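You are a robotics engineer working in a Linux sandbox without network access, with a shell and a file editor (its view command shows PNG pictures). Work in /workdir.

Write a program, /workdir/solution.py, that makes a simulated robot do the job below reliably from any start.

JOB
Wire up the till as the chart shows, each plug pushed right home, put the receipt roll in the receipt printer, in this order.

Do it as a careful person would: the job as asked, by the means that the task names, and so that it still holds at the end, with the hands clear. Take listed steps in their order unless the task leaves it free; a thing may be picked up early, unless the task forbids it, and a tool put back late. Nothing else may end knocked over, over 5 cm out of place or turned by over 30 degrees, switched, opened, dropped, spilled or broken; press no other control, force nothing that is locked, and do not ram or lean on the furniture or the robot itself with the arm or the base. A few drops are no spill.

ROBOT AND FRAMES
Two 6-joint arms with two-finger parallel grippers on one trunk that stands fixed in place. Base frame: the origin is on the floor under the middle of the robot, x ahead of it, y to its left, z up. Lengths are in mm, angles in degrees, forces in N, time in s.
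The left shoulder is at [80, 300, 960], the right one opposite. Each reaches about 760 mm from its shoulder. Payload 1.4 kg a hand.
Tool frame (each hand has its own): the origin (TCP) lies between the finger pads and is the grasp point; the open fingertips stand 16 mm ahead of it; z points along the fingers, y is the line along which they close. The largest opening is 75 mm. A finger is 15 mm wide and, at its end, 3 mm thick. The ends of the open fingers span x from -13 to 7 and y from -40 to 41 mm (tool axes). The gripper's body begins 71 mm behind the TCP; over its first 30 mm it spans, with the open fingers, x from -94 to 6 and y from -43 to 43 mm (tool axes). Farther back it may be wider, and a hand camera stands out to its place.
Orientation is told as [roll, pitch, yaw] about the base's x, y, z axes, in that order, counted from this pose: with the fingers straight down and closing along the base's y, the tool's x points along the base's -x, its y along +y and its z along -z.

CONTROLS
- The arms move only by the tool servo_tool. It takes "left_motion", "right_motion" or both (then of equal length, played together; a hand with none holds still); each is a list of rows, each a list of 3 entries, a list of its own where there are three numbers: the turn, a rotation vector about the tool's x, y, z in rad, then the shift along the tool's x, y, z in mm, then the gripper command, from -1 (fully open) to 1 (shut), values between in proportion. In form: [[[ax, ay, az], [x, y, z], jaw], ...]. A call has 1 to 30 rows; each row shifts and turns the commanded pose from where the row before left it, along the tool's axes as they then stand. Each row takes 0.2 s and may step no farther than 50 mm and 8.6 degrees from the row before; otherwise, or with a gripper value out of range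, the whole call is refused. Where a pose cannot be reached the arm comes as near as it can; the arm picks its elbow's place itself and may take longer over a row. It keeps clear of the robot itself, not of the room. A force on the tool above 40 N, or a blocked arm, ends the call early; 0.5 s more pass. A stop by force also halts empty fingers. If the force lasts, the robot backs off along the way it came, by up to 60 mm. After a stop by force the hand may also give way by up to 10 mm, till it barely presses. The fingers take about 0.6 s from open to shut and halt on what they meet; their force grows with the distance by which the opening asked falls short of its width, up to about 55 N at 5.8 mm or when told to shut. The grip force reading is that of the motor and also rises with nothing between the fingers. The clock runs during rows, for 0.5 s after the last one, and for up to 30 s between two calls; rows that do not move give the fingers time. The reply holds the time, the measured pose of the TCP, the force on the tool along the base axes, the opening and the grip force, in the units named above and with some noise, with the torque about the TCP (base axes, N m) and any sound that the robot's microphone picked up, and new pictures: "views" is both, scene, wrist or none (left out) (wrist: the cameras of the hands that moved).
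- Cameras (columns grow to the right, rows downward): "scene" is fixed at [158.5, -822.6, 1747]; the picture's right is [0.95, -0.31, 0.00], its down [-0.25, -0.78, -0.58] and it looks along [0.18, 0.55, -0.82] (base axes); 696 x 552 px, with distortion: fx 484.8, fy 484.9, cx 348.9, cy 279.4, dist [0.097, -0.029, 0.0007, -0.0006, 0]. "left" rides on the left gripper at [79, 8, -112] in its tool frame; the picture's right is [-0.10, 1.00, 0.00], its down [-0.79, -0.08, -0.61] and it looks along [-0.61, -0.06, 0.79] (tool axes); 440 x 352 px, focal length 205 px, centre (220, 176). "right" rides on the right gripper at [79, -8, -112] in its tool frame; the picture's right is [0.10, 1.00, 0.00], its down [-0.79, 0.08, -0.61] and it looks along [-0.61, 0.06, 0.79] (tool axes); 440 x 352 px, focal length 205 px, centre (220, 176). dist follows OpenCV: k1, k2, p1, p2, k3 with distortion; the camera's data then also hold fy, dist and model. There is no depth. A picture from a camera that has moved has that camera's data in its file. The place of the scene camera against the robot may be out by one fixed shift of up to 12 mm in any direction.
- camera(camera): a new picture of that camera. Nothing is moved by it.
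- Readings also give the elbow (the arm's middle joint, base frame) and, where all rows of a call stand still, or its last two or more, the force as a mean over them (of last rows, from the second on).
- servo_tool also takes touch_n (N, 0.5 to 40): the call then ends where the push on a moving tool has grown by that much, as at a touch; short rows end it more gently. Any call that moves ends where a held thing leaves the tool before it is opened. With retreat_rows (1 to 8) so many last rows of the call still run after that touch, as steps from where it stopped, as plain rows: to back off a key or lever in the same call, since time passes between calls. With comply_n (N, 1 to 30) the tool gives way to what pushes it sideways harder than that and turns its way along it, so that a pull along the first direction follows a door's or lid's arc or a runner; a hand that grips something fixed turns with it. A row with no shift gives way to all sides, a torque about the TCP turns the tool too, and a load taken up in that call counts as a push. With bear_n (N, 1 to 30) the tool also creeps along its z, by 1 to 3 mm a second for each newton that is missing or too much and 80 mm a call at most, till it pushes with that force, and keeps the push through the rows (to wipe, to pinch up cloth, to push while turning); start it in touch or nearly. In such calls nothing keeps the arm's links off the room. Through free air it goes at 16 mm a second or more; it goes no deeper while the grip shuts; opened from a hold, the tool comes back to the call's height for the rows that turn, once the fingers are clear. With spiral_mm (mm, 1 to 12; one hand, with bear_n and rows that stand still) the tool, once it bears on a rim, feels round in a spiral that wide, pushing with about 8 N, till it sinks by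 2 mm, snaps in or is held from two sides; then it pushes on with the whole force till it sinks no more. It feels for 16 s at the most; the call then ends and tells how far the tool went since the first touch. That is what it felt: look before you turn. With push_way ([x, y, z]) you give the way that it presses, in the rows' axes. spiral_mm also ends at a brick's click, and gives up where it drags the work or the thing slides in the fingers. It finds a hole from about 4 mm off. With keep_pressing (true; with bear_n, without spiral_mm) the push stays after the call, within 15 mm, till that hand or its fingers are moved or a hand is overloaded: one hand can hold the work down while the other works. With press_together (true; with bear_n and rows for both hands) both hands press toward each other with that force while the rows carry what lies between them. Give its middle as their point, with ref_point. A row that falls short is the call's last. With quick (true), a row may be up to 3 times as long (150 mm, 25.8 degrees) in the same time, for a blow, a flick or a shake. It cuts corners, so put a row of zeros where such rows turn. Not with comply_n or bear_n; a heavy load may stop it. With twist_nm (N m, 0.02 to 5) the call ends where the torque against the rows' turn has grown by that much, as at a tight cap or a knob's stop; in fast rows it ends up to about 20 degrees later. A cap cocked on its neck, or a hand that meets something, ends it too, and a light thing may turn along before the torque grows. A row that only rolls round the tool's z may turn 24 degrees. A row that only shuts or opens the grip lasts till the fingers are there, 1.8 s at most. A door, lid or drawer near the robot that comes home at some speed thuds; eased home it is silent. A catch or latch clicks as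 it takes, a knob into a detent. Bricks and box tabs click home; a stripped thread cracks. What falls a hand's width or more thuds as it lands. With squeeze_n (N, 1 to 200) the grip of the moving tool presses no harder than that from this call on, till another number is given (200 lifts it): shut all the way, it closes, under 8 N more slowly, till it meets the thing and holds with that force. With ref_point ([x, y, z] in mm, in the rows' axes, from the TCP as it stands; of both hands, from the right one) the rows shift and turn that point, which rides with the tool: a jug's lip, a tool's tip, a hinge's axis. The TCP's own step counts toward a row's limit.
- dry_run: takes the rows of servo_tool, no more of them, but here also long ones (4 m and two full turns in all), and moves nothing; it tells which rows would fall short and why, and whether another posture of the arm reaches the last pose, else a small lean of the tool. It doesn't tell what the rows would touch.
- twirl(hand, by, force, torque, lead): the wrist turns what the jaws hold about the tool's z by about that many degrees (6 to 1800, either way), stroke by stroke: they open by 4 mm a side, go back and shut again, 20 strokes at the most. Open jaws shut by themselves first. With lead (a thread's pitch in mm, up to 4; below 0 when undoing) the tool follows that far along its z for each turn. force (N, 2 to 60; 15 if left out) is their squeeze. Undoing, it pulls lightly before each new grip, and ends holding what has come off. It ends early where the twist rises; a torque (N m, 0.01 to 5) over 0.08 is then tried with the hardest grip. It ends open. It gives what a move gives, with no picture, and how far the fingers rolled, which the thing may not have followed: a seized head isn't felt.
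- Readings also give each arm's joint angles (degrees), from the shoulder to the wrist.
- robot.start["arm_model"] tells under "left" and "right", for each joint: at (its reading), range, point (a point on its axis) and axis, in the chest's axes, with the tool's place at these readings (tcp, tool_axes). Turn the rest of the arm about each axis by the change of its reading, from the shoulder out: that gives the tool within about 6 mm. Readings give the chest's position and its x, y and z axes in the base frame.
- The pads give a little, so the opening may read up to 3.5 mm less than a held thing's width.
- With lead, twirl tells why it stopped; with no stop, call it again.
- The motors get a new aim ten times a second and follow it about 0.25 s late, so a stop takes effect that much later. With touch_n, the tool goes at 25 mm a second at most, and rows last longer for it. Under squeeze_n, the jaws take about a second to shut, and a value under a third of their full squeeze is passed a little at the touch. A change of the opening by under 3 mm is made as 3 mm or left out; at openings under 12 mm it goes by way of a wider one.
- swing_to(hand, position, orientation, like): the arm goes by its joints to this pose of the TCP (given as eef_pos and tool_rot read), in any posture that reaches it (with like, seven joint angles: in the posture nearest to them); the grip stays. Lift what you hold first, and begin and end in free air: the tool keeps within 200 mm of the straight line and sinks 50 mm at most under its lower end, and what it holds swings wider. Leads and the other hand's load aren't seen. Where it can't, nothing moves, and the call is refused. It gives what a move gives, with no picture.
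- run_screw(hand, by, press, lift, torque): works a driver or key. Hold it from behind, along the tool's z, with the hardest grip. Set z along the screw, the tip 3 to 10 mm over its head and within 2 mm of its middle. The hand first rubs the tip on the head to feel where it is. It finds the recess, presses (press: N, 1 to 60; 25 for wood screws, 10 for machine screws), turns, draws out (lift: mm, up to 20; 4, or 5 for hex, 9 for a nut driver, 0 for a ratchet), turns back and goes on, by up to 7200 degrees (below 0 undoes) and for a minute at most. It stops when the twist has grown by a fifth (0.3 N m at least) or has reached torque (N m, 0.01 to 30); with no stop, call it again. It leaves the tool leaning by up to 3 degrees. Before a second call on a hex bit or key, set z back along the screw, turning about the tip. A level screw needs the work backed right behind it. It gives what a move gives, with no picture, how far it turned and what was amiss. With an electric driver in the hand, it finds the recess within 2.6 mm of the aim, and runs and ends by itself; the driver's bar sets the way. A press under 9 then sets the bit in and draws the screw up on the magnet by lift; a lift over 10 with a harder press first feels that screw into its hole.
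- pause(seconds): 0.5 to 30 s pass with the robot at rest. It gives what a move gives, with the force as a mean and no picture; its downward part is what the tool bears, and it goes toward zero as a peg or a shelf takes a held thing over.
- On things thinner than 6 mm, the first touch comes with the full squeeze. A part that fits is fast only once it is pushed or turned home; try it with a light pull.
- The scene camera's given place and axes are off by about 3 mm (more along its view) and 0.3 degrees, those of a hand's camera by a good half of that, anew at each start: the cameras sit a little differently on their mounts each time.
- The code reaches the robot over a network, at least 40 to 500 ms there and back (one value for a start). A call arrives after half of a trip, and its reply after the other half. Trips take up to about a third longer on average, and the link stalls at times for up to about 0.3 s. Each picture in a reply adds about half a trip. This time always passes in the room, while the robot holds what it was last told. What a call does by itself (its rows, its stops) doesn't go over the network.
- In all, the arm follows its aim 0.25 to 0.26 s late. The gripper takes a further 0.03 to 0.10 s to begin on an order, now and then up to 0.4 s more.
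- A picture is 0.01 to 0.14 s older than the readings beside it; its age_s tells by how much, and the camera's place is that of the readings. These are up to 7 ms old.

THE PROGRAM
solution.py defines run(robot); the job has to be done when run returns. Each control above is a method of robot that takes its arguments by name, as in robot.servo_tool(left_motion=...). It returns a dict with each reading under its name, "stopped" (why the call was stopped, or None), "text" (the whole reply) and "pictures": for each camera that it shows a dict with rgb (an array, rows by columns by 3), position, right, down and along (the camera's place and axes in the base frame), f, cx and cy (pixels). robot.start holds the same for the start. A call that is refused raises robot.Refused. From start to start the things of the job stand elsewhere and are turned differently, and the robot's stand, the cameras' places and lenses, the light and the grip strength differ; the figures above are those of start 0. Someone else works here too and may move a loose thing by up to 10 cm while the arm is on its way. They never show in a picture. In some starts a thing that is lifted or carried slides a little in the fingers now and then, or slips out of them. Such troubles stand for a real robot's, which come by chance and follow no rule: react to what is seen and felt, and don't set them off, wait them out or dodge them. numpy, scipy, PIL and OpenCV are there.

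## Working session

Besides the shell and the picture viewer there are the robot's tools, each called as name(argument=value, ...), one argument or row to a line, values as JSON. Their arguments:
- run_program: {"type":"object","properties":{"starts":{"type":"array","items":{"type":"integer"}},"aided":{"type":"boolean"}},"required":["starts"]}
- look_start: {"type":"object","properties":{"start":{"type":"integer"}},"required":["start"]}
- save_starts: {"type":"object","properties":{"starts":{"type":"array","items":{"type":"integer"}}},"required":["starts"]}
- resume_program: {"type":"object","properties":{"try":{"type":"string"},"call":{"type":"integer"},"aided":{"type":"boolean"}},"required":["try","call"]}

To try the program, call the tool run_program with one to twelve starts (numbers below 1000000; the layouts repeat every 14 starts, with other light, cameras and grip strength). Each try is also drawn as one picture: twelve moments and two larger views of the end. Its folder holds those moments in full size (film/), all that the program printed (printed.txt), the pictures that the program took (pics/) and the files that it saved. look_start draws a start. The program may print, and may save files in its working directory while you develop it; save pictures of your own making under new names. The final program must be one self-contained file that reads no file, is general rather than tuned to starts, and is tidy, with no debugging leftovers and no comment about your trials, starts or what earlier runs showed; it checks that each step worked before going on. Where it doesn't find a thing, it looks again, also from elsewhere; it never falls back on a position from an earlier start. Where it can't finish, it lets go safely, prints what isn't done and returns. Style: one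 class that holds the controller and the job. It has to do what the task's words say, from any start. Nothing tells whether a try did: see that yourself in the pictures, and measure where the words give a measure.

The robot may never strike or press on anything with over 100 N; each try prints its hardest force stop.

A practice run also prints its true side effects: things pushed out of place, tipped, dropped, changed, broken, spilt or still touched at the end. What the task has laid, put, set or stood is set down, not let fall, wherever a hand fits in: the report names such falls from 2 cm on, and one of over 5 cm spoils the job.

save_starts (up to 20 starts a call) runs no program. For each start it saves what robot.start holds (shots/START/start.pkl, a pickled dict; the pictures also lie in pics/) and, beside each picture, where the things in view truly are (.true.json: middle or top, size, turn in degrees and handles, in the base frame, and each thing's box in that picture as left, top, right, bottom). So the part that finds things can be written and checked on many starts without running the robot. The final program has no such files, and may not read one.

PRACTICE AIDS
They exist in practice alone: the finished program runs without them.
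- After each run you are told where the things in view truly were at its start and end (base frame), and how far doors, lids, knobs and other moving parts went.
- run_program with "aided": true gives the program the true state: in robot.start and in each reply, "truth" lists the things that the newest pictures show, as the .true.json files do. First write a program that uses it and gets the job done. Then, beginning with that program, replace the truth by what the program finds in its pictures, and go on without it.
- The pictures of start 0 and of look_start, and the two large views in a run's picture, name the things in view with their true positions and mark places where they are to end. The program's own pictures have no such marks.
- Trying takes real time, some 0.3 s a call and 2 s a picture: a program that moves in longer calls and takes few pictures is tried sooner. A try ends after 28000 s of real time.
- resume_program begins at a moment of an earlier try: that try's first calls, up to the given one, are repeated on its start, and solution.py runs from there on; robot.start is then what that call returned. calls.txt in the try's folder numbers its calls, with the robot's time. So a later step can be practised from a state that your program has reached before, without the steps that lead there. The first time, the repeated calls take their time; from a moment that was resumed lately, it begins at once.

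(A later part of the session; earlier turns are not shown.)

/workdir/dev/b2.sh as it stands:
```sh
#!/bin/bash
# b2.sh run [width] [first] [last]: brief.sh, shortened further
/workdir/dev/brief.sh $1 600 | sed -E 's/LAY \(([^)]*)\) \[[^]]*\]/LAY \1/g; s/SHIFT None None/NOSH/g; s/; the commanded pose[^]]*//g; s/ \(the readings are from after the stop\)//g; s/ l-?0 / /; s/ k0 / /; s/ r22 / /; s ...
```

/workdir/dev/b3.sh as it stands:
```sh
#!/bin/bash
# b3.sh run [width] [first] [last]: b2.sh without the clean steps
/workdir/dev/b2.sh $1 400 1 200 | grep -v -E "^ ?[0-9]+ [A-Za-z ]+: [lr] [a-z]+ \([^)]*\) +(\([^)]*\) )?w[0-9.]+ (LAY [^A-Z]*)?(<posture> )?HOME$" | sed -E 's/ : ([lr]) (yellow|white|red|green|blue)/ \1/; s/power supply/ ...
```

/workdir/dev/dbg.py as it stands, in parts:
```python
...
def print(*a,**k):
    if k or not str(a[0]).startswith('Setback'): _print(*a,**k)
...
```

run_program(
  starts=[224,225,226,227,228,229,230,231,232,234,235,236],
)

```text
start 224: the program ran to its end; ended at 1009 s after 366 calls; force stops 0; side effects: none; picture: runs/040_start224/film.png
truly, at the start (base frame, mm): white lead middle [470.0, 142.0, 744.0]; white plug middle [459.0, -31.0, 746.0], turned 177.0 degrees; white plug middle [472.0, 316.0, 747.0], turned 1.0 degrees; yellow lead middle [490.0, 69.0, 745.0]; yellow plug middle [512.0, -102.0, 747.0], turned -178.0 degrees; yellow plug middle [442.0, 237.0, 748.0], turned 21.0 degrees; red lead middle [463.0, -346.0, 743.0]; red plug middle [449.0, -171.0, 747.0], turned 4.0 degrees; red plug middle [476.0, -521.0, 747.0], turned -176.0 degrees; green lead middle [369.0, -476.0, 743.0]; green plug middle [369.0, -302.0, 745.0], turned 0.0 degrees; green plug middle [369.0, -649.0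, 745.0], turned 180.0 degrees; blue lead middle [521.0, -382.0, 743.0]; blue plug middle [521.0, -208.0, 745.0], turned 0.0 degrees; blue plug middle [521.0, -555.0, 745.0], turned 180.0 degrees; receipt roll middle [500.0, 225.0, 769.0], turned 0.0 degrees
truly, at the end (base frame, mm): white lead middle [462.0, 18.0, 798.0]; white plug middle [529.0, -100.0, 843.0], turned -90.0 degrees; white plug middle [529.0, 135.0, 771.0], turned -89.0 degrees; yellow lead middle [447.0, -54.0, 796.0]; yellow plug middle [530.0, 30.0, 780.0], turned -90.0 degrees; yellow plug middle [531.0, -150.0, 843.0], turned -90.0 degrees; red lead middle [437.0, -221.0, 792.0]; red plug middle [531.0, -200.0, 843.0], turned -90.0 degrees; red plug middle [531.0, -260.0, 780.0], turned -90.0 degrees; green lead middle [449.0, -313.0, 785.0]; green plug middle [528.0, -250.0, 843.0], turned -90.0 degrees; green plug middle [528.0, -405.0, 780.0], turned -90.0 degrees; blue lead middle [463.0, -398.0, 788.0]; blue plug middle [529.0, -300.0, 843.0], turned -90.0 degrees; blue plug middle [528.0, -515.0, 780.0], turned -90.0 degrees; receipt roll middle [602.0, 31.0, 804.0], turned -2.0 degrees
The till is wired up and the roll is in the printer.

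start 225: the program ran to its end; ended at 1129 s after 360 calls; force stops 0; side effects: none; picture: runs/040_start225/film.png
truly, at the start (base frame, mm): white lead middle [345.0, 136.0, 743.0]; white plug middle [312.0, -35.0, 746.0], turned 169.0 degrees; white plug middle [377.0, 306.0, 746.0], turned -11.0 degrees; yellow lead middle [419.0, 135.0, 744.0]; yellow plug middle [408.0, -43.0, 747.0], turned 173.0 degrees; yellow plug middle [450.0, 305.0, 747.0], turned -7.0 degrees; red lead middle [416.0, -395.0, 743.0]; red plug middle [417.0, -226.0, 747.0], turned -11.0 degrees; red plug middle [426.0, -567.0, 747.0], turned 177.0 degrees; green lead middle [305.0, -370.0, 743.0]; green plug middle [307.0, -544.0, 745.0], turned -179.0 degrees; blue lead middle [450.0, -496.0, 745.0]; blue plug middle [438.0, -330.0, 746.0], turned -8.0 degrees; blue plug middle [454.0, -661.0, 745.0], turned 167.0 degrees; receipt roll middle [450.0, 225.0, 769.0], turned 0.0 degrees
truly, at the end (base frame, mm): white lead middle [412.0, 18.0, 797.0]; white plug middle [479.0, -100.0, 843.0], turned -90.0 degrees; white plug middle [479.0, 135.0, 770.0], turned -89.0 degrees; yellow lead middle [396.0, -53.0, 797.0]; yellow plug middle [481.0, 30.0, 780.0], turned -90.0 degrees; yellow plug middle [480.0, -150.0, 843.0], turned -90.0 degrees; red lead middle [387.0, -226.0, 792.0]; red plug middle [480.0, -200.0, 842.0], turned -89.0 degrees; red plug middle [480.0, -260.0, 780.0], turned -90.0 degrees; green lead middle [400.0, -313.0, 785.0]; green plug middle [478.0, -250.0, 843.0], turned -90.0 degrees; blue lead middle [413.0, -398.0, 788.0]; blue plug middle [478.0, -300.0, 843.0], turned -90.0 degrees; blue plug middle [478.0, -515.0, 780.0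], turned -90.0 degrees; receipt roll middle [550.0, 29.0, 804.0], turned 0.0 degrees; receipt printer top [550.0, 30.0, 780.0], turned -90.0 degrees
The till is wired up and the roll is in the printer.

start 226: the program ran to its end; ended at 900 s after 336 calls; force stops 0; side effects: none; picture: runs/040_start226/film.png
truly, at the start (base frame, mm): white lead middle [327.0, 206.0, 743.0]; white plug middle [347.0, 33.0, 746.0], turned -173.0 degrees; white plug middle [307.0, 378.0, 746.0], turned 7.0 degrees; yellow lead middle [419.0, 111.0, 743.0]; yellow plug middle [445.0, -62.0, 747.0], turned -171.0 degrees; yellow plug middle [393.0, 285.0, 747.0], turned 8.0 degrees; red lead middle [469.0, -342.0, 743.0]; red plug middle [459.0, -167.0, 747.0], turned 3.0 degrees; red plug middle [479.0, -517.0, 747.0], turned -177.0 degrees; green lead middle [313.0, -277.0, 743.0]; green plug middle [310.0, -103.0, 745.0], turned 1.0 degrees; green plug middle [316.0, -450.0, 745.0], turned -179.0 degrees; blue lead middle [415.0, -340.0, 743.0]; blue plug middle [393.0, -168.0, 745.0], turned 7.0 degrees; blue plug middle [437.0, -512.0, 745.0], turned -173.0 degrees; receipt roll middle [450.0, 325.0, 769.0], turned 0.0 degrees
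truly, at the end (base frame, mm): white lead middle [412.0, 118.0, 796.0]; white plug middle [478.0, 0.0, 843.0], turned -91.0 degrees; white plug middle [479.0, 235.0, 770.0], turned -90.0 degrees; yellow lead middle [438.0, 38.0, 826.0]; yellow plug middle [480.0, -50.0, 843.0], turned -90.0 degrees; yellow plug middle [480.0, 130.0, 780.0], turned -90.0 degrees; red lead middle [388.0, -121.0, 793.0]; red plug middle [481.0, -160.0, 780.0], turned -90.0 degrees; red plug middle [481.0, -100.0, 843.0], turned -90.0 degrees; green lead middle [397.0, -218.0, 788.0]; green plug middle [478.0, -150.0, 843.0], turned -90.0 degrees; green plug middle [479.0, -305.0, 780.0], turned -90.0 degrees; blue lead middle [413.0, -299.0, 788.0]; blue plug middle [478.0, -200.0, 843.0], turned -90.0 degrees; blue plug middle [479.0, -415.0, 780.0], turned -90.0 degrees; receipt roll middle [553.0, 128.0, 804.0], turned -1.0 degrees
The till is wired up and the roll is in the printer.

start 227: the program ran to its end; ended at 1005 s after 350 calls; force stops 0; side effects: none; picture: runs/040_start227/film.png
truly, at the start (base frame, mm): white lead middle [395.0, 59.0, 743.0]; white plug middle [404.0, -112.0, 746.0], turned 177.0 degrees; white plug middle [395.0, 229.0, 747.0], turned -9.0 degrees; yellow lead middle [382.0, 196.0, 743.0]; yellow plug middle [390.0, 20.0, 748.0], turned -179.0 degrees; yellow plug middle [357.0, 371.0, 747.0], turned 10.0 degrees; red lead middle [443.0, -370.0, 743.0]; red plug middle [447.0, -195.0, 747.0], turned -1.0 degrees; red plug middle [439.0, -546.0, 747.0], turned 179.0 degrees; green lead middle [310.0, -366.0, 743.0]; green plug middle [325.0, -194.0, 745.0], turned -5.0 degrees; green plug middle [294.0, -539.0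, 745.0], turned 175.0 degrees; blue lead middle [350.0, -282.0, 743.0]; blue plug middle [320.0, -110.0, 745.0], turned 5.0 degrees; blue plug middle [350.0, -455.0, 745.0], turned -175.0 degrees; receipt roll middle [450.0, 325.0, 769.0], turned 0.0 degrees
truly, at the end (base frame, mm): white lead middle [414.0, 114.0, 801.0]; white plug middle [479.0, 0.0, 843.0], turned 90.0 degrees; white plug middle [479.0, 235.0, 770.0], turned 90.0 degrees; yellow lead middle [397.0, 45.0, 796.0]; yellow plug middle [481.0, -50.0, 843.0], turned -90.0 degrees; yellow plug middle [481.0, 130.0, 780.0], turned -90.0 degrees; red lead middle [387.0, -129.0, 790.0]; red plug middle [481.0, -100.0, 843.0], turned -90.0 degrees; red plug middle [480.0, -160.0, 780.0], turned -90.0 degrees; green lead middle [399.0, -215.0, 787.0]; green plug middle [479.0, -150.0, 843.0], turned -90.0 degrees; green plug middle [479.0, -305.0, 780.0], turned -90.0 degrees; blue lead middle [407.0, -302.0, 793.0]; blue plug middle [479.0, -200.0, 843.0], turned -90.0 degrees; blue plug middle [479.0, -415.0, 780.0], turned -90.0 degrees; receipt roll middle [552.0, 128.0, 804.0], turned 0.0 degrees
The till is wired up and the roll is in the printer.

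start 228: the program ran to its end; ended at 932 s after 321 calls; force stops 0; side effects: none; picture: runs/040_start228/film.png
truly, at the start (base frame, mm): white lead middle [378.0, 143.0, 743.0]; white plug middle [376.0, -31.0, 746.0], turned 179.0 degrees; white plug middle [380.0, 317.0, 746.0], turned -1.0 degrees; yellow lead middle [530.0, 190.0, 743.0]; yellow plug middle [511.0, 13.0, 747.0], turned 178.0 degrees; yellow plug middle [523.0, 363.0, 747.0], turned -2.0 degrees; red lead middle [495.0, -411.0, 743.0]; red plug middle [512.0, -237.0, 747.0], turned -6.0 degrees; red plug middle [478.0, -586.0, 747.0], turned 174.0 degrees; green lead middle [358.0, -284.0, 743.0]; green plug middle [352.0, -110.0, 745.0], turned 2.0 degrees; green plug middle [364.0, -457.0, 745.0], turned -178.0 degrees; blue lead middle [435.0, -314.0, 743.0]; blue plug middle [440.0, -140.0, 745.0], turned -2.0 degrees; blue plug middle [430.0, -487.0, 745.0], turned 178.0 degrees; receipt roll middle [500.0, 275.0, 769.0], turned 0.0 degrees
truly, at the end (base frame, mm): white lead middle [462.0, 68.0, 797.0]; white plug middle [529.0, -50.0, 843.0], turned -90.0 degrees; white plug middle [529.0, 185.0, 770.0], turned -90.0 degrees; yellow lead middle [445.0, -23.0, 797.0]; yellow plug middle [530.0, -100.0, 843.0], turned -90.0 degrees; yellow plug middle [531.0, 80.0, 780.0], turned -90.0 degrees; red lead middle [437.0, -173.0, 791.0]; red plug middle [531.0, -150.0, 843.0], turned -90.0 degrees; red plug middle [531.0, -210.0, 780.0], turned -90.0 degrees; green lead middle [448.0, -265.0, 787.0]; green plug middle [529.0, -200.0, 843.0], turned -90.0 degrees; green plug middle [528.0, -355.0, 780.0], turned -90.0 degrees; blue lead middle [464.0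, -347.0, 788.0]; blue plug middle [529.0, -250.0, 843.0], turned -90.0 degrees; blue plug middle [529.0, -465.0, 780.0], turned -90.0 degrees; receipt roll middle [604.0, 81.0, 804.0], turned 0.0 degrees
The till is wired up and the roll is in the printer.

start 229: the program ran to its end; ended at 2225 s after 874 calls; force stops 0; side effects: till lead white a on the floor; picture: runs/040_start229/film.png
truly, at the start (base frame, mm): white lead middle [315.0, 7.0, 743.0]; white plug middle [318.0, -167.0, 746.0], turned -179.0 degrees; white plug middle [311.0, 181.0, 746.0], turned 1.0 degrees; yellow lead middle [408.0, 86.0, 743.0]; yellow plug middle [438.0, -87.0, 747.0], turned -170.0 degrees; yellow plug middle [379.0, 259.0, 747.0], turned 10.0 degrees; red lead middle [429.0, -407.0, 744.0]; red plug middle [400.0, -234.0, 747.0], turned 9.0 degrees; red plug middle [454.0, -580.0, 747.0], turned -174.0 degrees; green lead middle [309.0, -409.0, 743.0]; green plug middle [296.0, -236.0, 745.0], turned 4.0 degrees; green plug middle [322.0, -582.0, 745.0], turned -176.0 degrees; blue lead middle [433.0, -424.0, 743.0]; blue plug middle [464.0, -253.0, 745.0], turned -10.0 degrees; blue plug middle [401.0, -594.0, 745.0], turned 169.0 degrees; receipt roll middle [450.0, 225.0, 769.0], turned 0.0 degrees
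truly, at the end (base frame, mm): white lead middle [183.0, 91.0, 44.0]; white plug middle [323.0, 119.0, 8.0], turned -140.0 degrees; white plug middle [148.0, 175.0, 53.0], turned -59.0 degrees; yellow lead middle [400.0, -56.0, 788.0]; yellow plug middle [480.0, 30.0, 780.0], turned -90.0 degrees; yellow plug middle [481.0, -150.0, 843.0], turned -90.0 degrees; red lead middle [387.0, -222.0, 791.0]; red plug middle [481.0, -200.0, 843.0], turned -90.0 degrees; red plug middle [480.0, -260.0, 780.0], turned -90.0 degrees; green lead middle [398.0, -315.0, 787.0]; green plug middle [478.0, -250.0, 843.0], turned -90.0 degrees; green plug middle [479.0, -405.0, 780.0], turned -90.0 degrees; blue lead middle [413.0, -398.0, 788.0]; blue plug middle [478.0, -300.0, 843.0], turned -90.0 degrees; blue plug middle [479.0, -515.0, 780.0], turned -90.0 degrees; receipt roll middle [450.0, 225.0, 769.0], turned 0.0 degrees
Not done: the till POWER socket lacks its plug; the power supply socket lacks its plug; the roll is not in the printer.

start 230: the program ran to its end; ended at 920 s after 341 calls; force stops 0; side effects: none; picture: runs/040_start230/film.png
truly, at the start (base frame, mm): white lead middle [414.0, 64.0, 743.0]; white plug middle [434.0, -109.0, 746.0], turned -173.0 degrees; white plug middle [394.0, 236.0, 746.0], turned 7.0 degrees; yellow lead middle [457.0, -13.0, 743.0]; yellow plug middle [456.0, -188.0, 747.0], turned 180.0 degrees; yellow plug middle [459.0, 163.0, 747.0], turned -1.0 degrees; red lead middle [425.0, -375.0, 743.0]; red plug middle [406.0, -202.0, 747.0], turned 5.0 degrees; red plug middle [444.0, -548.0, 747.0], turned -175.0 degrees; green lead middle [350.0, -300.0, 743.0]; green plug middle [353.0, -127.0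, 745.0], turned -1.0 degrees; green plug middle [347.0, -474.0, 745.0], turned 179.0 degrees; blue lead middle [416.0, -447.0, 744.0]; blue plug middle [447.0, -276.0, 746.0], turned -12.0 degrees; blue plug middle [403.0, -620.0, 745.0], turned 180.0 degrees; receipt roll middle [450.0, 275.0, 769.0], turned 0.0 degrees
truly, at the end (base frame, mm): white lead middle [412.0, 68.0, 799.0]; white plug middle [479.0, -50.0, 843.0], turned -90.0 degrees; white plug middle [479.0, 185.0, 770.0], turned -89.0 degrees; yellow lead middle [397.0, -5.0, 794.0]; yellow plug middle [480.0, 80.0, 780.0], turned -89.0 degrees; red lead middle [388.0, -173.0, 793.0]; red plug middle [481.0, -210.0, 780.0], turned -90.0 degrees; red plug middle [481.0, -150.0, 843.0], turned -90.0 degrees; green lead middle [398.0, -264.0, 788.0]; green plug middle [478.0, -200.0, 843.0], turned -90.0 degrees; green plug middle [479.0, -355.0, 780.0], turned -90.0 degrees; blue lead middle [413.0, -348.0, 788.0]; blue plug middle [478.0, -250.0, 843.0], turned -90.0 degrees; blue plug middle [479.0, -465.0, 780.0], turned -90.0 degrees; receipt roll middle [552.0, 80.0, 804.0], turned 0.0 degrees; receipt printer top [550.0, 80.0, 780.0], turned -90.0 degrees
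The till is wired up and the roll is in the printer.

start 231: the program ran to its end; ended at 1068 s after 386 calls; force stops 0; side effects: none; picture: runs/040_start231/film.png
truly, at the start (base frame, mm): white lead middle [333.0, 107.0, 743.0]; white plug middle [322.0, -65.0, 746.0], turned -180.0 degrees; white plug middle [382.0, 268.0, 746.0], turned -26.0 degrees; yellow lead middle [372.0, 9.0, 743.0]; yellow plug middle [368.0, -165.0, 747.0], turned -180.0 degrees; yellow plug middle [397.0, 180.0, 747.0], turned -15.0 degrees; red lead middle [444.0, -424.0, 743.0]; red plug middle [428.0, -249.0, 747.0], turned 6.0 degrees; red plug middle [462.0, -598.0, 747.0], turned -174.0 degrees; green lead middle [303.0, -464.0, 743.0]; green plug middle [288.0, -291.0, 745.0], turned 5.0 degrees; green plug middle [318.0, -637.0, 745.0], turned -175.0 degrees; blue lead middle [330.0, -391.0, 743.0]; blue plug middle [301.0, -220.0, 745.0], turned 10.0 degrees; blue plug middle [358.0, -562.0, 745.0], turned -170.0 degrees; receipt roll middle [450.0, 225.0, 769.0], turned 0.0 degrees
truly, at the end (base frame, mm): white lead middle [412.0, 18.0, 797.0]; white plug middle [479.0, -100.0, 843.0], turned -90.0 degrees; white plug middle [479.0, 135.0, 770.0], turned -90.0 degrees; yellow lead middle [398.0, -56.0, 791.0]; yellow plug middle [481.0, -150.0, 843.0], turned -90.0 degrees; yellow plug middle [481.0, 30.0, 780.0], turned -90.0 degrees; red lead middle [386.0, -229.0, 793.0]; red plug middle [481.0, -200.0, 843.0], turned -90.0 degrees; red plug middle [480.0, -260.0, 780.0], turned -90.0 degrees; green lead middle [399.0, -314.0, 786.0]; green plug middle [478.0, -250.0, 843.0], turned -90.0 degrees; green plug middle [479.0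, -405.0, 780.0], turned -90.0 degrees; blue lead middle [414.0, -398.0, 788.0]; blue plug middle [479.0, -515.0, 780.0], turned -90.0 degrees; blue plug middle [478.0, -300.0, 843.0], turned -90.0 degrees; receipt roll middle [549.0, 31.0, 804.0], turned -3.0 degrees
The till is wired up and the roll is in the printer.

start 232: the program ran to its end; ended at 1011 s after 348 calls; force stops 0; side effects: none; picture: runs/040_start232/film.png
truly, at the start (base frame, mm): white lead middle [306.0, 188.0, 743.0]; white plug middle [312.0, 15.0, 746.0], turned -178.0 degrees; white plug middle [301.0, 362.0, 746.0], turned 2.0 degrees; yellow lead middle [376.0, 136.0, 743.0]; yellow plug middle [365.0, -39.0, 747.0], turned 176.0 degrees; yellow plug middle [388.0, 311.0, 747.0], turned -4.0 degrees; red lead middle [458.0, -291.0, 743.0]; red plug middle [450.0, -116.0, 747.0], turned 3.0 degrees; red plug middle [467.0, -466.0, 747.0], turned -177.0 degrees; green lead middle [309.0, -271.0, 743.0]; green plug middle [299.0, -97.0, 745.0], turned 3.0 degrees; green plug middle [319.0, -444.0, 745.0], turned -177.0 degrees; blue lead middle [372.0, -287.0, 743.0]; blue plug middle [360.0, -114.0, 745.0], turned 4.0 degrees; blue plug middle [383.0, -460.0, 745.0], turned -176.0 degrees; receipt roll middle [450.0, 325.0, 769.0], turned 0.0 degrees
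truly, at the end (base frame, mm): white lead middle [412.0, 118.0, 795.0]; white plug middle [479.0, 0.0, 842.0], turned -90.0 degrees; white plug middle [479.0, 235.0, 770.0], turned -90.0 degrees; yellow lead middle [400.0, 41.0, 788.0]; yellow plug middle [481.0, -50.0, 843.0], turned -90.0 degrees; yellow plug middle [481.0, 130.0, 780.0], turned -90.0 degrees; red lead middle [387.0, -119.0, 793.0]; red plug middle [481.0, -100.0, 843.0], turned -90.0 degrees; red plug middle [480.0, -160.0, 780.0], turned -90.0 degrees; green lead middle [397.0, -217.0, 787.0]; green plug middle [478.0, -150.0, 843.0], turned -90.0 degrees; green plug middle [479.0, -305.0, 780.0], turned -90.0 degrees; blue lead middle [413.0, -298.0, 788.0]; blue plug middle [479.0, -200.0, 843.0], turned -90.0 degrees; blue plug middle [479.0, -415.0, 780.0], turned -90.0 degrees; receipt roll middle [551.0, 130.0, 804.0], turned 0.0 degrees
The till is wired up and the roll is in the printer.

start 234: the program ran to its end; ended at 991 s after 334 calls; force stops 0; side effects: none; picture: runs/040_start234/film.png
truly, at the start (base frame, mm): white lead middle [354.0, 120.0, 743.0]; white plug middle [343.0, -53.0, 746.0], turned 177.0 degrees; white plug middle [364.0, 293.0, 746.0], turned -3.0 degrees; yellow lead middle [448.0, 162.0, 743.0]; yellow plug middle [486.0, -9.0, 747.0], turned -168.0 degrees; yellow plug middle [411.0, 333.0, 747.0], turned 12.0 degrees; red lead middle [515.0, -411.0, 743.0]; red plug middle [487.0, -238.0, 747.0], turned 9.0 degrees; red plug middle [544.0, -584.0, 747.0], turned -171.0 degrees; green lead middle [355.0, -384.0, 743.0]; green plug middle [369.0, -211.0, 745.0], turned -5.0 degrees; green plug middle [340.0, -557.0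, 745.0], turned 175.0 degrees; blue lead middle [448.0, -309.0, 743.0]; blue plug middle [486.0, -140.0, 745.0], turned -12.0 degrees; blue plug middle [411.0, -478.0, 745.0], turned 168.0 degrees; receipt roll middle [500.0, 275.0, 769.0], turned 0.0 degrees
truly, at the end (base frame, mm): white lead middle [462.0, 68.0, 796.0]; white plug middle [529.0, -50.0, 842.0], turned -90.0 degrees; white plug middle [529.0, 185.0, 770.0], turned -89.0 degrees; yellow lead middle [449.0, -6.0, 790.0]; yellow plug middle [531.0, -100.0, 843.0], turned -90.0 degrees; yellow plug middle [531.0, 80.0, 780.0], turned -90.0 degrees; red lead middle [438.0, -171.0, 794.0]; red plug middle [531.0, -210.0, 780.0], turned -90.0 degrees; red plug middle [530.0, -150.0, 843.0], turned -90.0 degrees; green lead middle [447.0, -267.0, 787.0]; green plug middle [529.0, -200.0, 843.0], turned -90.0 degrees; green plug middle [528.0, -355.0, 780.0], turned -90.0 degrees; blue lead middle [463.0, -348.0, 788.0]; blue plug middle [529.0, -250.0, 843.0], turned -90.0 degrees; blue plug middle [529.0, -465.0, 780.0], turned -90.0 degrees; receipt roll middle [599.0, 80.0, 804.0], turned 0.0 degrees
The till is wired up and the roll is in the printer.

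start 235: the program ran to its end; ended at 1035 s after 368 calls; force stops 0; side effects: none; picture: runs/040_start235/film.png
truly, at the start (base frame, mm): white lead middle [312.0, 176.0, 743.0]; white plug middle [298.0, 2.0, 746.0], turned 175.0 degrees; white plug middle [326.0, 349.0, 746.0], turned -5.0 degrees; yellow lead middle [388.0, 175.0, 743.0]; yellow plug middle [407.0, 0.0, 747.0], turned -174.0 degrees; yellow plug middle [369.0, 349.0, 747.0], turned 6.0 degrees; red lead middle [438.0, -216.0, 743.0]; red plug middle [454.0, -41.0, 747.0], turned -5.0 degrees; red plug middle [422.0, -391.0, 747.0], turned 175.0 degrees; green lead middle [300.0, -246.0, 743.0]; green plug middle [307.0, -73.0, 745.0], turned -2.0 degrees; blue lead middle [485.0, -363.0, 743.0]; blue plug middle [451.0, -194.0, 745.0], turned 11.0 degrees; blue plug middle [516.0, -535.0, 745.0], turned -169.0 degrees; receipt roll middle [450.0, 375.0, 769.0], turned 0.0 degrees; receipt printer top [550.0, 180.0, 780.0], turned -90.0 degrees
truly, at the end (base frame, mm): white lead middle [412.0, 168.0, 797.0]; white plug middle [479.0, 50.0, 843.0], turned -91.0 degrees; white plug middle [479.0, 285.0, 770.0], turned -89.0 degrees; yellow lead middle [397.0, 95.0, 795.0]; yellow plug middle [481.0, 0.0, 843.0], turned -90.0 degrees; yellow plug middle [481.0, 180.0, 780.0], turned -90.0 degrees; red lead middle [388.0, -73.0, 791.0]; red plug middle [481.0, -50.0, 843.0], turned -90.0 degrees; red plug middle [481.0, -110.0, 780.0], turned -90.0 degrees; green lead middle [398.0, -166.0, 786.0]; green plug middle [478.0, -100.0, 843.0], turned -90.0 degrees; green plug middle [478.0, -255.0, 780.0], turned -90.0 degrees; blue lead middle [408.0, -255.0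, 801.0]; blue plug middle [479.0, -150.0, 843.0], turned -90.0 degrees; blue plug middle [479.0, -365.0, 780.0], turned -90.0 degrees; receipt roll middle [551.0, 178.0, 804.0], turned 0.0 degrees
The till is wired up and the roll is in the printer.

start 236: the program ran to its end; ended at 952 s after 347 calls; force stops 0; side effects: none; picture: runs/040_start236/film.png
truly, at the start (base frame, mm): white lead middle [329.0, 200.0, 743.0]; white plug middle [340.0, 26.0, 746.0], turned -176.0 degrees; white plug middle [318.0, 373.0, 746.0], turned 4.0 degrees; yellow lead middle [440.0, 90.0, 743.0]; yellow plug middle [465.0, -84.0, 747.0], turned -172.0 degrees; yellow plug middle [416.0, 264.0, 747.0], turned 8.0 degrees; red lead middle [378.0, -210.0, 744.0]; red plug middle [402.0, -35.0, 747.0], turned -6.0 degrees; red plug middle [356.0, -385.0, 747.0], turned 176.0 degrees; green lead middle [432.0, -371.0, 744.0]; green plug middle [467.0, -200.0, 745.0], turned -2.0 degrees; green plug middle [375.0, -535.0, 745.0], turned 164.0 degrees; blue lead middle [406.0, -269.0, 743.0]; blue plug middle [365.0, -108.0, 745.0], turned 2.0 degrees; blue plug middle [448.0, -428.0, 745.0], turned -178.0 degrees; receipt roll middle [450.0, 375.0, 769.0], turned 0.0 degrees
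truly, at the end (base frame, mm): white lead middle [413.0, 168.0, 795.0]; white plug middle [479.0, 50.0, 843.0], turned -90.0 degrees; white plug middle [479.0, 285.0, 770.0], turned -90.0 degrees; yellow lead middle [397.0, 97.0, 795.0]; yellow plug middle [480.0, 0.0, 843.0], turned -90.0 degrees; yellow plug middle [481.0, 180.0, 780.0], turned -90.0 degrees; red lead middle [388.0, -70.0, 792.0]; red plug middle [481.0, -50.0, 843.0], turned -90.0 degrees; red plug middle [481.0, -110.0, 780.0], turned -90.0 degrees; green lead middle [397.0, -167.0, 787.0]; green plug middle [478.0, -100.0, 843.0], turned -90.0 degrees; green plug middle [478.0, -255.0, 780.0], turned -90.0 degrees; blue lead middle [413.0, -248.0, 788.0]; blue plug middle [478.0, -150.0, 843.0], turned -90.0 degrees; blue plug middle [479.0, -365.0, 780.0], turned -90.0 degrees; receipt roll middle [550.0, 180.0, 804.0], turned 0.0 degrees
The till is wired up and the roll is in the printer.
```

```bash
cd /workdir && rm -rf src_v7 && cp -r src src_v7 && for s in 224 225 226 227 228 230 231 232 234 235 236; do echo "-- $s"; dev/b3.sh 040_start$s 125 1 8 | grep -v END; done; echo; dev/b3.sh 040_start229 150 1 30
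```

```text
-- 224
 SH(-82 -0/-88)
 23 printer r (-32 -0/-88) (t20 l-18 k180 s0) w16.5
 234 CARDS r (-148 -558/-75)  w15.6 HOME SH(-70 -456/-89)
 256 scanner r (-24 -456/-89) (t0 l18 r12 s0) w17.6
 344 roll (-48 320 33/-0) w57.0 365 BAY ok 0.90
-- 225
 160 DRAWER r (-166 -390/-147) (t20 k12 s-13) w14.8 <blocked (outside)> <blocked (outside)> <blocked (outside)> !! ['blocked 
 340 roll (-48 321 33/0) w56.8 359 BAY ok 0.47
-- 226
 101 POWER l (-123 -1/-58)  w12.0 HOME SH(-136 -198/93)
 127 drawer r (-36 -168/93) (t20 l-18 s0) w16.2
 316 roll (-45 325 30/-2) w56.8 335 BAY ok 0.69
-- 227
 105 POWER l (-194 6/-80)  w11.9 HOME SH(-70 -195/91)
 129 drawer l (-47 -195/91) (t35 l26 k180 r12 s0) SB has moved
 135 drawer r (-56 -544/-91) (t48.5 l9 r12 s-3) w15.1 LAY -110 -424/-70 HOME SH(-70 -449/-88)
 165 DRAWER r (-168 -419/-88) (t20 s0 u7.7) w14.8
 329 roll (-44 325 30/-2) w56.9 349 BAY ok 0.90
-- 228
 299 roll (-45 322 31/-1) w56.9 320 BAY ok 0.94
-- 230
 SH(-70 183/89)
 21 printer l (-35 213/89) (t20 l10 k180 s0) w15.8
 320 roll (-47 325 31/-0) w56.8 340 BAY ok 0.73
-- 231
 23 printer r (-97 282/72)  w15.0 LAY -135 -121/-70 HOME SH(-151 -118/-81)
 54 PRINTER r (-176 -118/-81) (t20 s0 u7.7) w14.8
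 121 POWER l (-174 12/-72)  w12.0 HOME SH(-70 -496/-84)
 148 drawer r (-32 -496/-84) (t20 l10 s0) w16.0
 163 drawer r (-73 -498/-91) (t48.5 k12 s-10) w15.1 LAY -110 -424/-70 HOME SH(-100 -451/-88)
 190 DRAWER r (-125 -451/-88) (t20 s0 u7.7) w15.0
 353 roll (-46 324 31/0) w56.8 <the held thing left the tool> SB the roll slipped out of the fingers
 367 roll (-48 326 30/-1) w56.8 385 BAY ok 0.80
-- 232
 21 printer l (-109 311/85)  w15.1 LAY -110 -134/-70 HOME SH(-97 -165/-93)
 51 PRINTER r (-122 -165/-93) (t20 k180 s0 u7.7) w15.3
 117 POWER l (-164 1/-70)  w12.1 HOME SH(-70 -465/-87)
 141 drawer r (-28 -465/-87) (t20 l18 s0) w16.9
 326 roll (-47 326 29/-1) w56.9 347 BAY ok 0.97
-- 234
 310 roll (-46 324 31/-0) w56.9 333 BAY ok 0.59
-- 235
 21 printer l (-124 298/95)  w15.0 LAY -135 -121/-70 HOME SH(-118 -152/-85)
 52 PRINTER r (-168 -122/-85) (t20 k180 s0 u7.7) w14.7
 143 drawer r (-72 -439/-95) (t48.5 k12 s-10) w14.8 LAY -135 -411/-70 HOME SH(-149 -426/-122)
 171 DRAWER r (-174 -396/-152) (t20 k180 s0 u7.7) w14.8
 234 CARDS r (-152 -555/-75)  w16.0 HOME SH(-70 -586/-79)
 256 scanner r (19 -586/-79) (t20 l10 s0) w16.2
 348 roll (-45 325 30/-1) w56.8 367 BAY ok 0.85
-- 236
 23 printer l (-78 214/99) (t35 k-12 s-7) w15.0 LAY -166 -104/-70 <posture> HOME SH(-70 -145/-66)
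 54 PRINTER l (-109 -145/-66) (t35 r14 s-45) w2.1
 71 PRINTER l (-76 -139/-66)  SB lies tipped
 74 PRINTER l (-76 -144/-62)P9 (t43 k-12 s-3) w15.0 HOME
 325 roll (-46 326 30/-2) w57.0 346 BAY ok 0.97

 111 POWER r (-130 243/7) (t43 k12 s-3) SB is not where it was
 117 POWER l (-99 234/-3) (t48.5 s-3) SB is not where it was
 121 POWER l (-69 231/-9) (t48.5 s-3) <pop'> SB is not where it was <thud, thud, thud'> OUT !! reseat OUT
 146 psu l (-19 235 30/0)  SB is not where it was SH(-131 225/116)
 150 psu l (-131 225/176) (t20 k180 s0) SB is not where it was SB no white plug is within reach SB no white plug is within reach SB no white plug is w
 681 drawer r (-41 -479/-83) (t48.5 k12 s-10) w15.0 LAY -135 -411/-70 <blocked> <blocked> <blocked> 713 STUCK M !! reseat out 3.93 1.00 out 4.06 1.00 
 874 END 2225.20 real 2201 cpu 285 {'psu': 16, 'POWER': 15}
```

```bash
cd /workdir && awk '$1>=78 && $1<=150' runs/040_start229/dbg.txt | grep -v "press" | cut -c1-190 | head -70
```

```text
  79   look r marks 1 [-187.0 254.8 84.9 -0.4 -42.5 73.9] corr [-0.3 -0.7 -3.0]
  83   look r marks 0 [-182.4 281.3 39.4 -0.4 -43.4 77.2] corr [-0.2 -0.1 -0.1]
  88   picked w 12.00 prior [5.7 -0.0 -8.8 0.0 -3.5 0.0]
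  88 LAY (-166 1 6 / -70) [400, 0, -20, 45]
  93   look r marks 1 [-73.2 233.1 36.5 -0.7 -42.8 0.6] corr [-1.5 -1.1 -3.9] held 0.90 [5.3 -0.0 -7.5 -0.1 -3.5 -0.0]
  96   look r marks 1 [-43.6 235.0 34.1 -0.3 -43.4 0.8] corr [-0.9 0.6 -0.4] held 0.90 [5.2 -0.1 -7.6 -0.1 -4.3 -0.1]
  99   look r marks 1 [-35.6 233.2 34.1 -0.2 -42.5 0.2] corr [-0.2 -0.1 -0.1] held 0.82 [5.3 -0.0 -7.7 -0.1 -5.1 -0.0]
 100   aligned [2.9 -1.7 1.1]
 103 !! ['heard: snap']
 105 HOME power supply
 107   look r marks 5 [-181.2 0.2 161.3 -0.3 0.3 -0.1] corr [-0.5 -0.1 -0.3]
 107   table b(-30 -154 5 / 79)1.0 g(-198 -139 5 / 95)0.9 r(-94 -140 7 / 99)0.8 r(-40 -480 7 / -83)0.7? b(-93 -495 6 / -102)0.7? g(-173 -484 5 / -85)0.7? roll (-44 326 30 / -1)
 109   look r marks 6 [-145.0 -22.1 165.7 0.4 -0.4 -0.2] corr [0.1 0.3 0.1]
 109   table b(-30 -153 5 / 79)1.0 g(-199 -138 5 / 94)0.9 r(-93 -140 7 / 99)0.8 r(-40 -480 7 / -83)0.7? b(-93 -495 6 / -102)0.7? g(-173 -484 5 / -85)0.6? roll (-44 326 30 / -1)
 111   look r marks 2 [-204.7 123.8 167.2 0.1 -0.5 19.7] corr [-0.2 -0.8 0.1]
 111   table b(-30 -153 5 / 79)0.9 g(-199 -138 5 / 94)0.8 r(-93 -140 7 / 99)0.8 w(-130 243 6 / 7)0.7 r(-40 -480 7 / -83)0.6? b(-93 -495 6 / -102)0.6? g(-173 -484 5 / -85)0.6? roll (-44 326 3
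 111 WORK till POWER : r white (-130 243 6 / 7) (t43 l0 k12 r22 s-3 u0)
 113   look r marks 1 [-152.9 232.8 86.7 0.3 -43.1 18.1] corr [0.8 -1.5 -0.8]
 117   look l marks 0 [-145.7 244.6 165.3 -0.2 0.3 0.1] corr [0.1 -0.1 -0.0]
 117   table w(-99 234 6 / -3)0.8 b(-30 -153 5 / 79)0.8 g(-199 -138 5 / 94)0.8 r(-93 -140 7 / 99)0.7 r(-40 -480 7 / -83)0.5? b(-93 -495 6 / -102)0.5? g(-173 -484 5 / -85)0.5? roll (-47 323 3
 117 SETBACK till POWER : a white plug is not where it was [2.1, 34.8]
 117 WORK till POWER : l white (-99 234 6 / -3) (t48.5 l0 k0 r22 s-3 u0)
 119   look l marks 4 [-127.2 237.9 81.4 -0.2 -48.0 -2.4] corr [0.1 1.4 -0.2]
 121   look l marks 2 [-114.8 232.2 168.2 -0.6 -0.2 -0.3] corr [-0.1 -1.1 0.9]
 121   table w(-69 231 6 / -9)0.9 b(-30 -153 5 / 79)0.7 g(-199 -138 5 / 94)0.7 r(-93 -140 7 / 99)0.6 r(-40 -480 7 / -83)0.5? b(-93 -495 6 / -102)0.5? g(-173 -484 5 / -85)0.5? roll (-46 323 3
 121 SETBACK till POWER : a white plug is not where it was [2.1, 34.8]
 121 WORK till POWER : l white (-69 231 6 / -9) (t48.5 l0 k0 r22 s-3 u0)
 123   look l marks 4 [-95.3 237.2 81.2 0.3 -47.9 -9.5] corr [-0.1 0.2 -0.1]
 126   look l marks 1 [-84.0 233.7 36.0 -0.4 -48.5 -2.4] corr [-0.0 0.7 -0.2]
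 127 !! ['heard: pop']
 128   look l marks 2 [-110.5 228.2 168.1 0.0 -0.3 -0.2] corr [-0.0 -0.7 0.6]
 128   table w(-131 225 6 / 176)0.8 b(-30 -153 5 / 79)0.7 g(-199 -138 5 / 94)0.6 r(-93 -140 7 / 99)0.6 r(-40 -480 7 / -83)0.4? b(-93 -495 6 / -102)0.4? g(-173 -484 5 / -85)0.4? roll (-46 323
 128 SETBACK till POWER : a white plug is not where it was [3.3, 34.8]
 129 !! ['heard: thud, thud, thud']
 130   look l marks 2 [-76.2 236.0 114.6 0.2 -24.9 0.4] corr [-0.5 1.4 0.9]
 130   out power supply inf 0.05
 132   look l marks 1 [-70.0 210.0 115.5 -0.3 -25.2 25.5] corr [0.7 1.1 0.2]
 132   out power supply inf 0.11
 134   look l marks 2 [-71.6 257.6 114.0 -0.1 -25.0 -25.1] corr [-0.8 -0.8 -0.3]
 134   out power supply inf 0.11
 136   look l marks 4 [-77.3 127.7 127.4 -0.1 -25.2 0.0] corr [-0.1 0.1 0.2]
 136   out receipt printer -0.21 1.00
 139   look r marks 8 [-73.3 -51.3 186.7 0.6 -25.3 -0.5] corr [-0.1 -0.8 -0.7]
 139   out till PRINTER -0.36 1.00
 139 !! reseat
 142   look l marks 2 [-76.6 232.6 114.7 -0.3 -24.9 0.1] corr [-0.5 0.2 0.2]
 142   out power supply inf 0.03
 144   look l marks 1 [-67.7 209.1 115.9 0.0 -25.1 25.1] corr [0.5 0.2 -0.1]
 144   out power supply inf 0.13
 146   look l marks 2 [-72.0 258.4 113.1 -0.0 -24.7 -25.2] corr [0.0 -0.5 -0.2]
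 146   out power supply inf 0.16
 146 WORK power supply : l white (-19 235 30 / 0) (t43 l0 k0 r22 s-3 u0)
 148   look l marks 2 [-70.6 234.4 106.8 0.3 -42.8 -0.4] corr [0.0 0.4 0.1]
 150   look l marks 3 [-112.1 231.3 166.7 -0.1 -20.2 -0.4] corr [-1.1 -1.2 0.2]
 150   table w(-131 225 6 / 176)0.8 b(-30 -153 5 / 79)0.6 g(-199 -138 5 / 94)0.5 r(-93 -140 7 / 99)0.5 r(-40 -480 7 / -83)0.4? b(-93 -495 6 / -102)0.4? g(-173 -484 5 / -85)0.4? roll (-48 324
 150 SETBACK power supply : a white plug is not where it was [3.3, 49.8]
 150 SHIFT (-131 225 6 / 116) 0
 150 WORK power supply : l white (-131 225 6 / 176) (t20 l0 k180 r22 s0 u0)
```

```bash
cd /workdir/dev && OMP_NUM_THREADS=1 python show.py 040_start229 99,107,109,111,117,121 >/dev/null 2>&1; cat show.py | head -20; ls ../runs/040_start229/film | head -20
```

```text
import sys; sys.path.insert(0,'/workdir/dev')
from common import *
run=sys.argv[1]; ns=[int(a) for a in sys.argv[2].split(',')]
z=float(sys.argv[3]) if len(sys.argv)>3 else 1
box=tuple(int(a) for a in sys.argv[4].split(',')) if len(sys.argv)>4 else (0,0,440,352)
V=views(run); ks=sorted(V)
ims=[]
for n in ns:
    k=min(ks,key=lambda a:abs(a-n)); ims.append(crop(V[k][1]['rgb'],box,z,1.2,k))
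save('show',grid(ims,max(1,int(1400//ims[0].shape[1]))if len(ims)>1 else 1))
00_0s.png
01_56s.png
02_113s.png
03_188s.png
04_308s.png
05_501s.png
06_816s.png
07_1004s.png
08_1238s.png
09_1529s.png
10_1882s.png
11_2225s.png
```

View /workdir/pics/show.png

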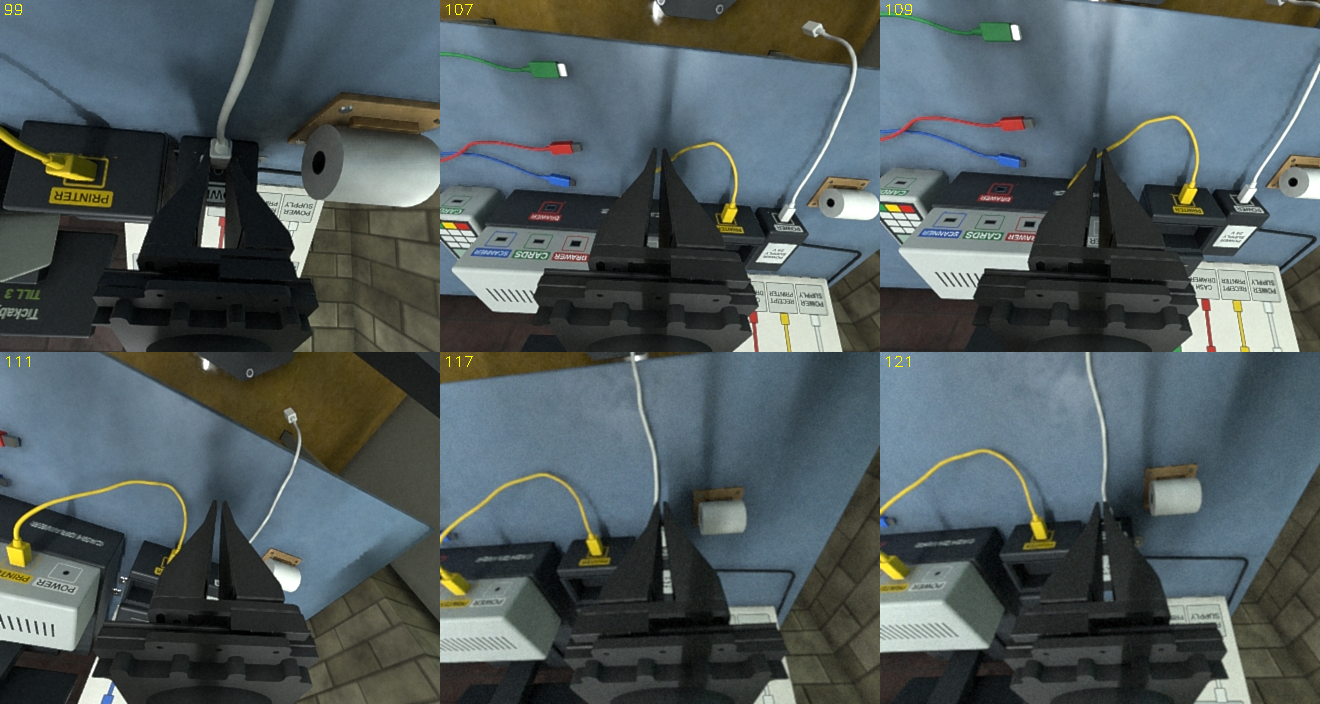

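```bash
cd /workdir && cat dev/lays.py; python dev/lays.py white 17 | cut -c1-110 | head -100
```

```text
import glob,re,sys
col=sys.argv[1]; first=int(sys.argv[2])
for f in sorted(glob.glob('/workdir/runs/0[2-9][0-9]_start*/dbg.txt')):
    run=f.split('/')[3]; st=int(re.search(r'start(\d+)',f)[1])
    if int(run[:3])<first or st%14==9: continue
    L=open(f).read().split('\n'); kind=None; out=[]
    for i,l in enumerate(L):
        m=re.search(r'WORK .* : (.) (\w+) ',l)
        if m: kind,arm=m[2],m[1]
        m=re.search(r'LAY \((\S+) (\S+) \S+ / (\S+)\) \[(.*)\]',l)
        if m and kind==col:
            home=False; res='-'
            for k in L[i+1:]:
                if 'HOME' in k: home=True
                if 'WORK' in k and not home: res='redo'; break
                if home and ' table ' in k:
                    r=re.findall(r' %s\((\S+) (\S+) \S+ / (\S+)\)(\S*?)[01]\.\d(?= )'%col[0],k); res=';'.join(','.join(x) for x in r) or 'none'; break
            out.append('%s%s,%s[%s]>%s'%(arm,m[1],m[2],m[4].replace(' ','').replace(',0,',',',1),res))
    if out: print(run[:3],st,st%14,*out[:3])
021 140 0 l-175,6[421,-40,0]>-185,14,-74,
021 141 1 l-175,6[421,-40,0]>-179,15,-70,R14
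021 142 2 l-175,6[421,-40,20]>-179,11,-72,R13
021 143 3 l-175,6[421,-40,20]>-189,44,-65,R-14
021 144 4 l-175,6[421,-40,20]>-214,19,-85,
021 145 5 r-175,6[400,-20,45]>redo
021 152 12 l-175,6[400,-20,20]>-195,-0,-86,
021 153 13 l-175,6[400,-20,0]>-199,14,-81,
023 154 0 l-175,6[421,-40,0]>-212,18,-84,
023 155 1 l-135,-16[421,-40,0]>-155,-8,-72,
023 156 2 l-175,6[421,-40,20]>-181,13,-71,
023 157 3 l-175,6[400,-20,0]>-172,15,-70,
023 158 4 l-175,6[421,-40,20]>-191,14,-77,
023 159 5 r-175,6[400,-20,45]>-227,1,-103,
023 160 6 l-175,6[421,-40,0]>-182,18,-71,
023 161 7 l-175,6[421,-40,0]>-183,5,-76,
023 162 8 l-175,6[400,-20,0]>-212,17,-83,
023 164 10 l-135,-16[421,-40,0]>-122,-18,-67,
023 165 11 l-175,6[400,-20,20]>-185,9,-77,
023 167 13 l-175,6[400,-20,0]>-192,-10,-89,
024 168 0 l-150,-8[396,-40,0]>-142,4,-62,
024 169 1 l-166,1[421,-40,0]>-156,7,-66,
024 173 5 r-166,1[400,-20,45]>redo l-166,1[421,-40,0]>-145,1,-65,
024 175 7 l-166,1[421,-40,0]>-153,3,-67,
024 176 8 l-166,1[400,-20,0]>-151,-12,-73,
024 181 13 l-166,1[400,-20,0]>-157,-13,-77,
027 182 0 l-166,1[421,-40,0]>-175,16,-70,
027 183 1 l-166,1[421,-40,0]>-144,-19,-73,
027 184 2 l-166,1[421,-40,20]>-119,-27,-71, l-110,-30[421,-40,20]>-119,-27,-71,
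027 185 3 l-166,1[421,-40,0]>redo l-166,1[421,-40,0]>-85,42,-39,
027 186 4 l-166,1[421,-40,20]>-173,15,-67,
027 187 5 r-166,1[400,-20,45]>-215,-6,-102,
027 188 6 l-166,1[421,-40,0]>-153,18,-59,
027 189 7 l-166,1[421,-40,0]>-151,6,-65,
027 190 8 l-166,1[400,-20,0]>-158,3,-68,
027 192 10 l-166,1[421,-40,20]>-171,11,-71,
027 193 11 l-166,1[400,-20,20]>-149,1,-63,
027 194 12 l-166,1[400,-20,20]>-171,-2,-76,
036 196 0 l-185,12[421,-40,0]>-202,16,-80,
036 197 1 l-185,12[421,-40,0]>-193,24,-74,
036 198 2 l-185,12[400,-20,0]>-191,6,-81,
036 199 3 l-185,12[400,-20,0]>-192,66,-66,
036 200 4 l-185,12[400,-20,0]>-179,1,-76,
036 201 5 r-185,12[400,-20,45]>-225,-1,-104,
036 202 6 l-185,12[421,-40,0]>-195,16,-78,
036 203 7 l-185,12[421,-40,0]>-179,9,-75,
036 204 8 l-185,12[400,-20,0]>-221,14,-92,
036 206 10 l-185,12[421,-40,20]>-203,18,-80,
036 207 11 l-185,12[400,-20,20]>-212,14,-87,
036 209 13 l-135,-16[421,-40,0]>-135,-6,-65,
039 210 0 l-185,12[421,-40,0]>redo l-185,12[421,-40,0]>redo l-185,12[400,-20,0]>redo
039 211 1 l-185,12[421,-40,0]>-192,16,-75,
039 212 2 l-185,12[400,-20,0]>-211,13,-87,
039 213 3 l-185,12[400,-20,0]>none l-185,12[400,-20,0]>-186,34,-66,
039 214 4 l-185,12[400,-20,0]>-184,-8,-84,
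039 215 5 r-185,12[400,-20,45]>-59,253,7, l-185,12[400,-20,0]>-230,16,-95, l-185,12[421,-40,0]>-184,16,-71,
039 216 6 l-185,12[421,-40,0]>-190,12,-76,
039 218 8 l-185,12[400,-20,0]>-207,15,-82,
039 220 10 l-185,12[421,-40,20]>-189,13,-77,
039 221 11 l-185,12[400,-20,20]>none l-185,12[400,-20,20]>none l-185,12[400,-20,20]>none
039 222 12 l-185,12[400,-20,20]>-56,254,5, l-185,12[400,-20,20]>none l-185,12[400,-20,20]>-201,-3,-89,
039 223 13 l-185,12[400,-20,0]>-184,11,-75,
040 224 0 l-166,1[421,-40,0]>-176,5,-74,
040 225 1 l-166,1[421,-40,0]>-166,-5,-74,
040 226 2 l-110,-30[421,-40,20]>-123,-1,-58,
040 227 3 l-166,1[400,-20,0]>-194,6,-80,
040 228 4 l-166,1[421,-40,20]>-175,-7,-79,
040 229 5 r-166,1[400,-20,45]>none
040 230 6 l-166,1[421,-40,0]>-174,12,-71,
040 231 7 l-166,1[421,-40,0]>-174,12,-72,
040 232 8 l-166,1[400,-20,0]>-164,1,-70,
040 234 10 l-166,1[421,-40,20]>-173,11,-71,
040 235 11 l-166,1[400,-20,20]>-161,3,-68,
040 236 12 l-166,1[400,-20,20]>-216,10,-91,
```

```bash
cd /workdir && for c in white yellow red green blue; do python dev/lays.py $c 21 | python -c "
import sys,re,collections,numpy as np
D=collections.defaultdict(list)
for l in sys.stdin:
    for m in re.finditer(r'([lr])(-\d+),(-?\d+)\[(\d+),(-?\d+),(-?\d+)\]>(\S+)',l):
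        r=m[7].split(',')
        if m[7]=='redo': continue
        try: e=(float(r[0])-float(m[2]),float(r[1])-float(m[3]))
        except: e=(np.nan,np.nan)
        if abs(e[1])>120: e=(np.nan,np.nan)
        D[m[1],m[5],m[6]].append(e)
for k,v in sorted(D.items()):
    v=np.array(v); ok=v[~np.isnan(v[:,0])]
    if len(ok): print('$c',*k,'n',len(v),'lost',len(v)-len(ok),'mean',ok.mean(0).round(),'sd',ok.std(0).round(),'min',ok[:,0].min())
"; done
```

```text
white l -20 0 n 20 lost 1 mean [-11.   2.] sd [17. 16.] min -45.0
white l -20 20 n 13 lost 5 mean [-13.  -1.] sd [19.  7.] min -50.0
white l -40 0 n 28 lost 0 mean [1. 6.] sd [20. 10.] min -37.0
white l -40 20 n 14 lost 0 mean [-7.  8.] sd [17. 15.] min -39.0
white r -20 45 n 5 lost 2 mean [-47.  -8.] sd [5. 3.] min -52.0
yellow l -20 -20 n 2 lost 0 mean [ 5. 40.] sd [11. 44.] min -6.0
yellow l -20 -45 n 4 lost 1 mean [-1. 45.] sd [29. 13.] min -35.0
yellow l -20 0 n 4 lost 0 mean [-9. 11.] sd [35. 14.] min -55.0
yellow l -40 -25 n 13 lost 0 mean [ 10. -14.] sd [24. 23.] min -44.0
yellow l -40 -50 n 17 lost 0 mean [ 20. -30.] sd [24. 15.] min -35.0
yellow l -40 0 n 26 lost 0 mean [  2. -18.] sd [20. 27.] min -33.0
yellow r -20 45 n 11 lost 1 mean [-12. -12.] sd [30. 20.] min -55.0
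red r -20 0 n 1 lost 0 mean [ 9. 34.] sd [0. 0.] min 9.0
red r -20 20 n 68 lost 2 mean [-10. -10.] sd [26. 18.] min -64.0
red r -20 45 n 9 lost 1 mean [-19.  -5.] sd [24.  8.] min -54.0
green r -20 0 n 12 lost 0 mean [-10.   3.] sd [ 6. 11.] min -15.0
green r -20 20 n 25 lost 0 mean [-19.   2.] sd [15.  6.] min -80.0
green r -40 0 n 9 lost 0 mean [-10.   4.] sd [6. 8.] min -15.0
green r -40 20 n 28 lost 1 mean [-10.   5.] sd [ 2. 22.] min -14.0
blue r -20 0 n 19 lost 0 mean [-11.   8.] sd [ 9. 10.] min -33.0
blue r -40 -25 n 8 lost 0 mean [ 1. -1.] sd [ 3. 15.] min -6.0
blue r -40 0 n 43 lost 1 mean [-7. -1.] sd [ 8. 10.] min -40.0
blue r -40 20 n 6 lost 0 mean [-6. 11.] sd [10. 12.] min -13.0
```

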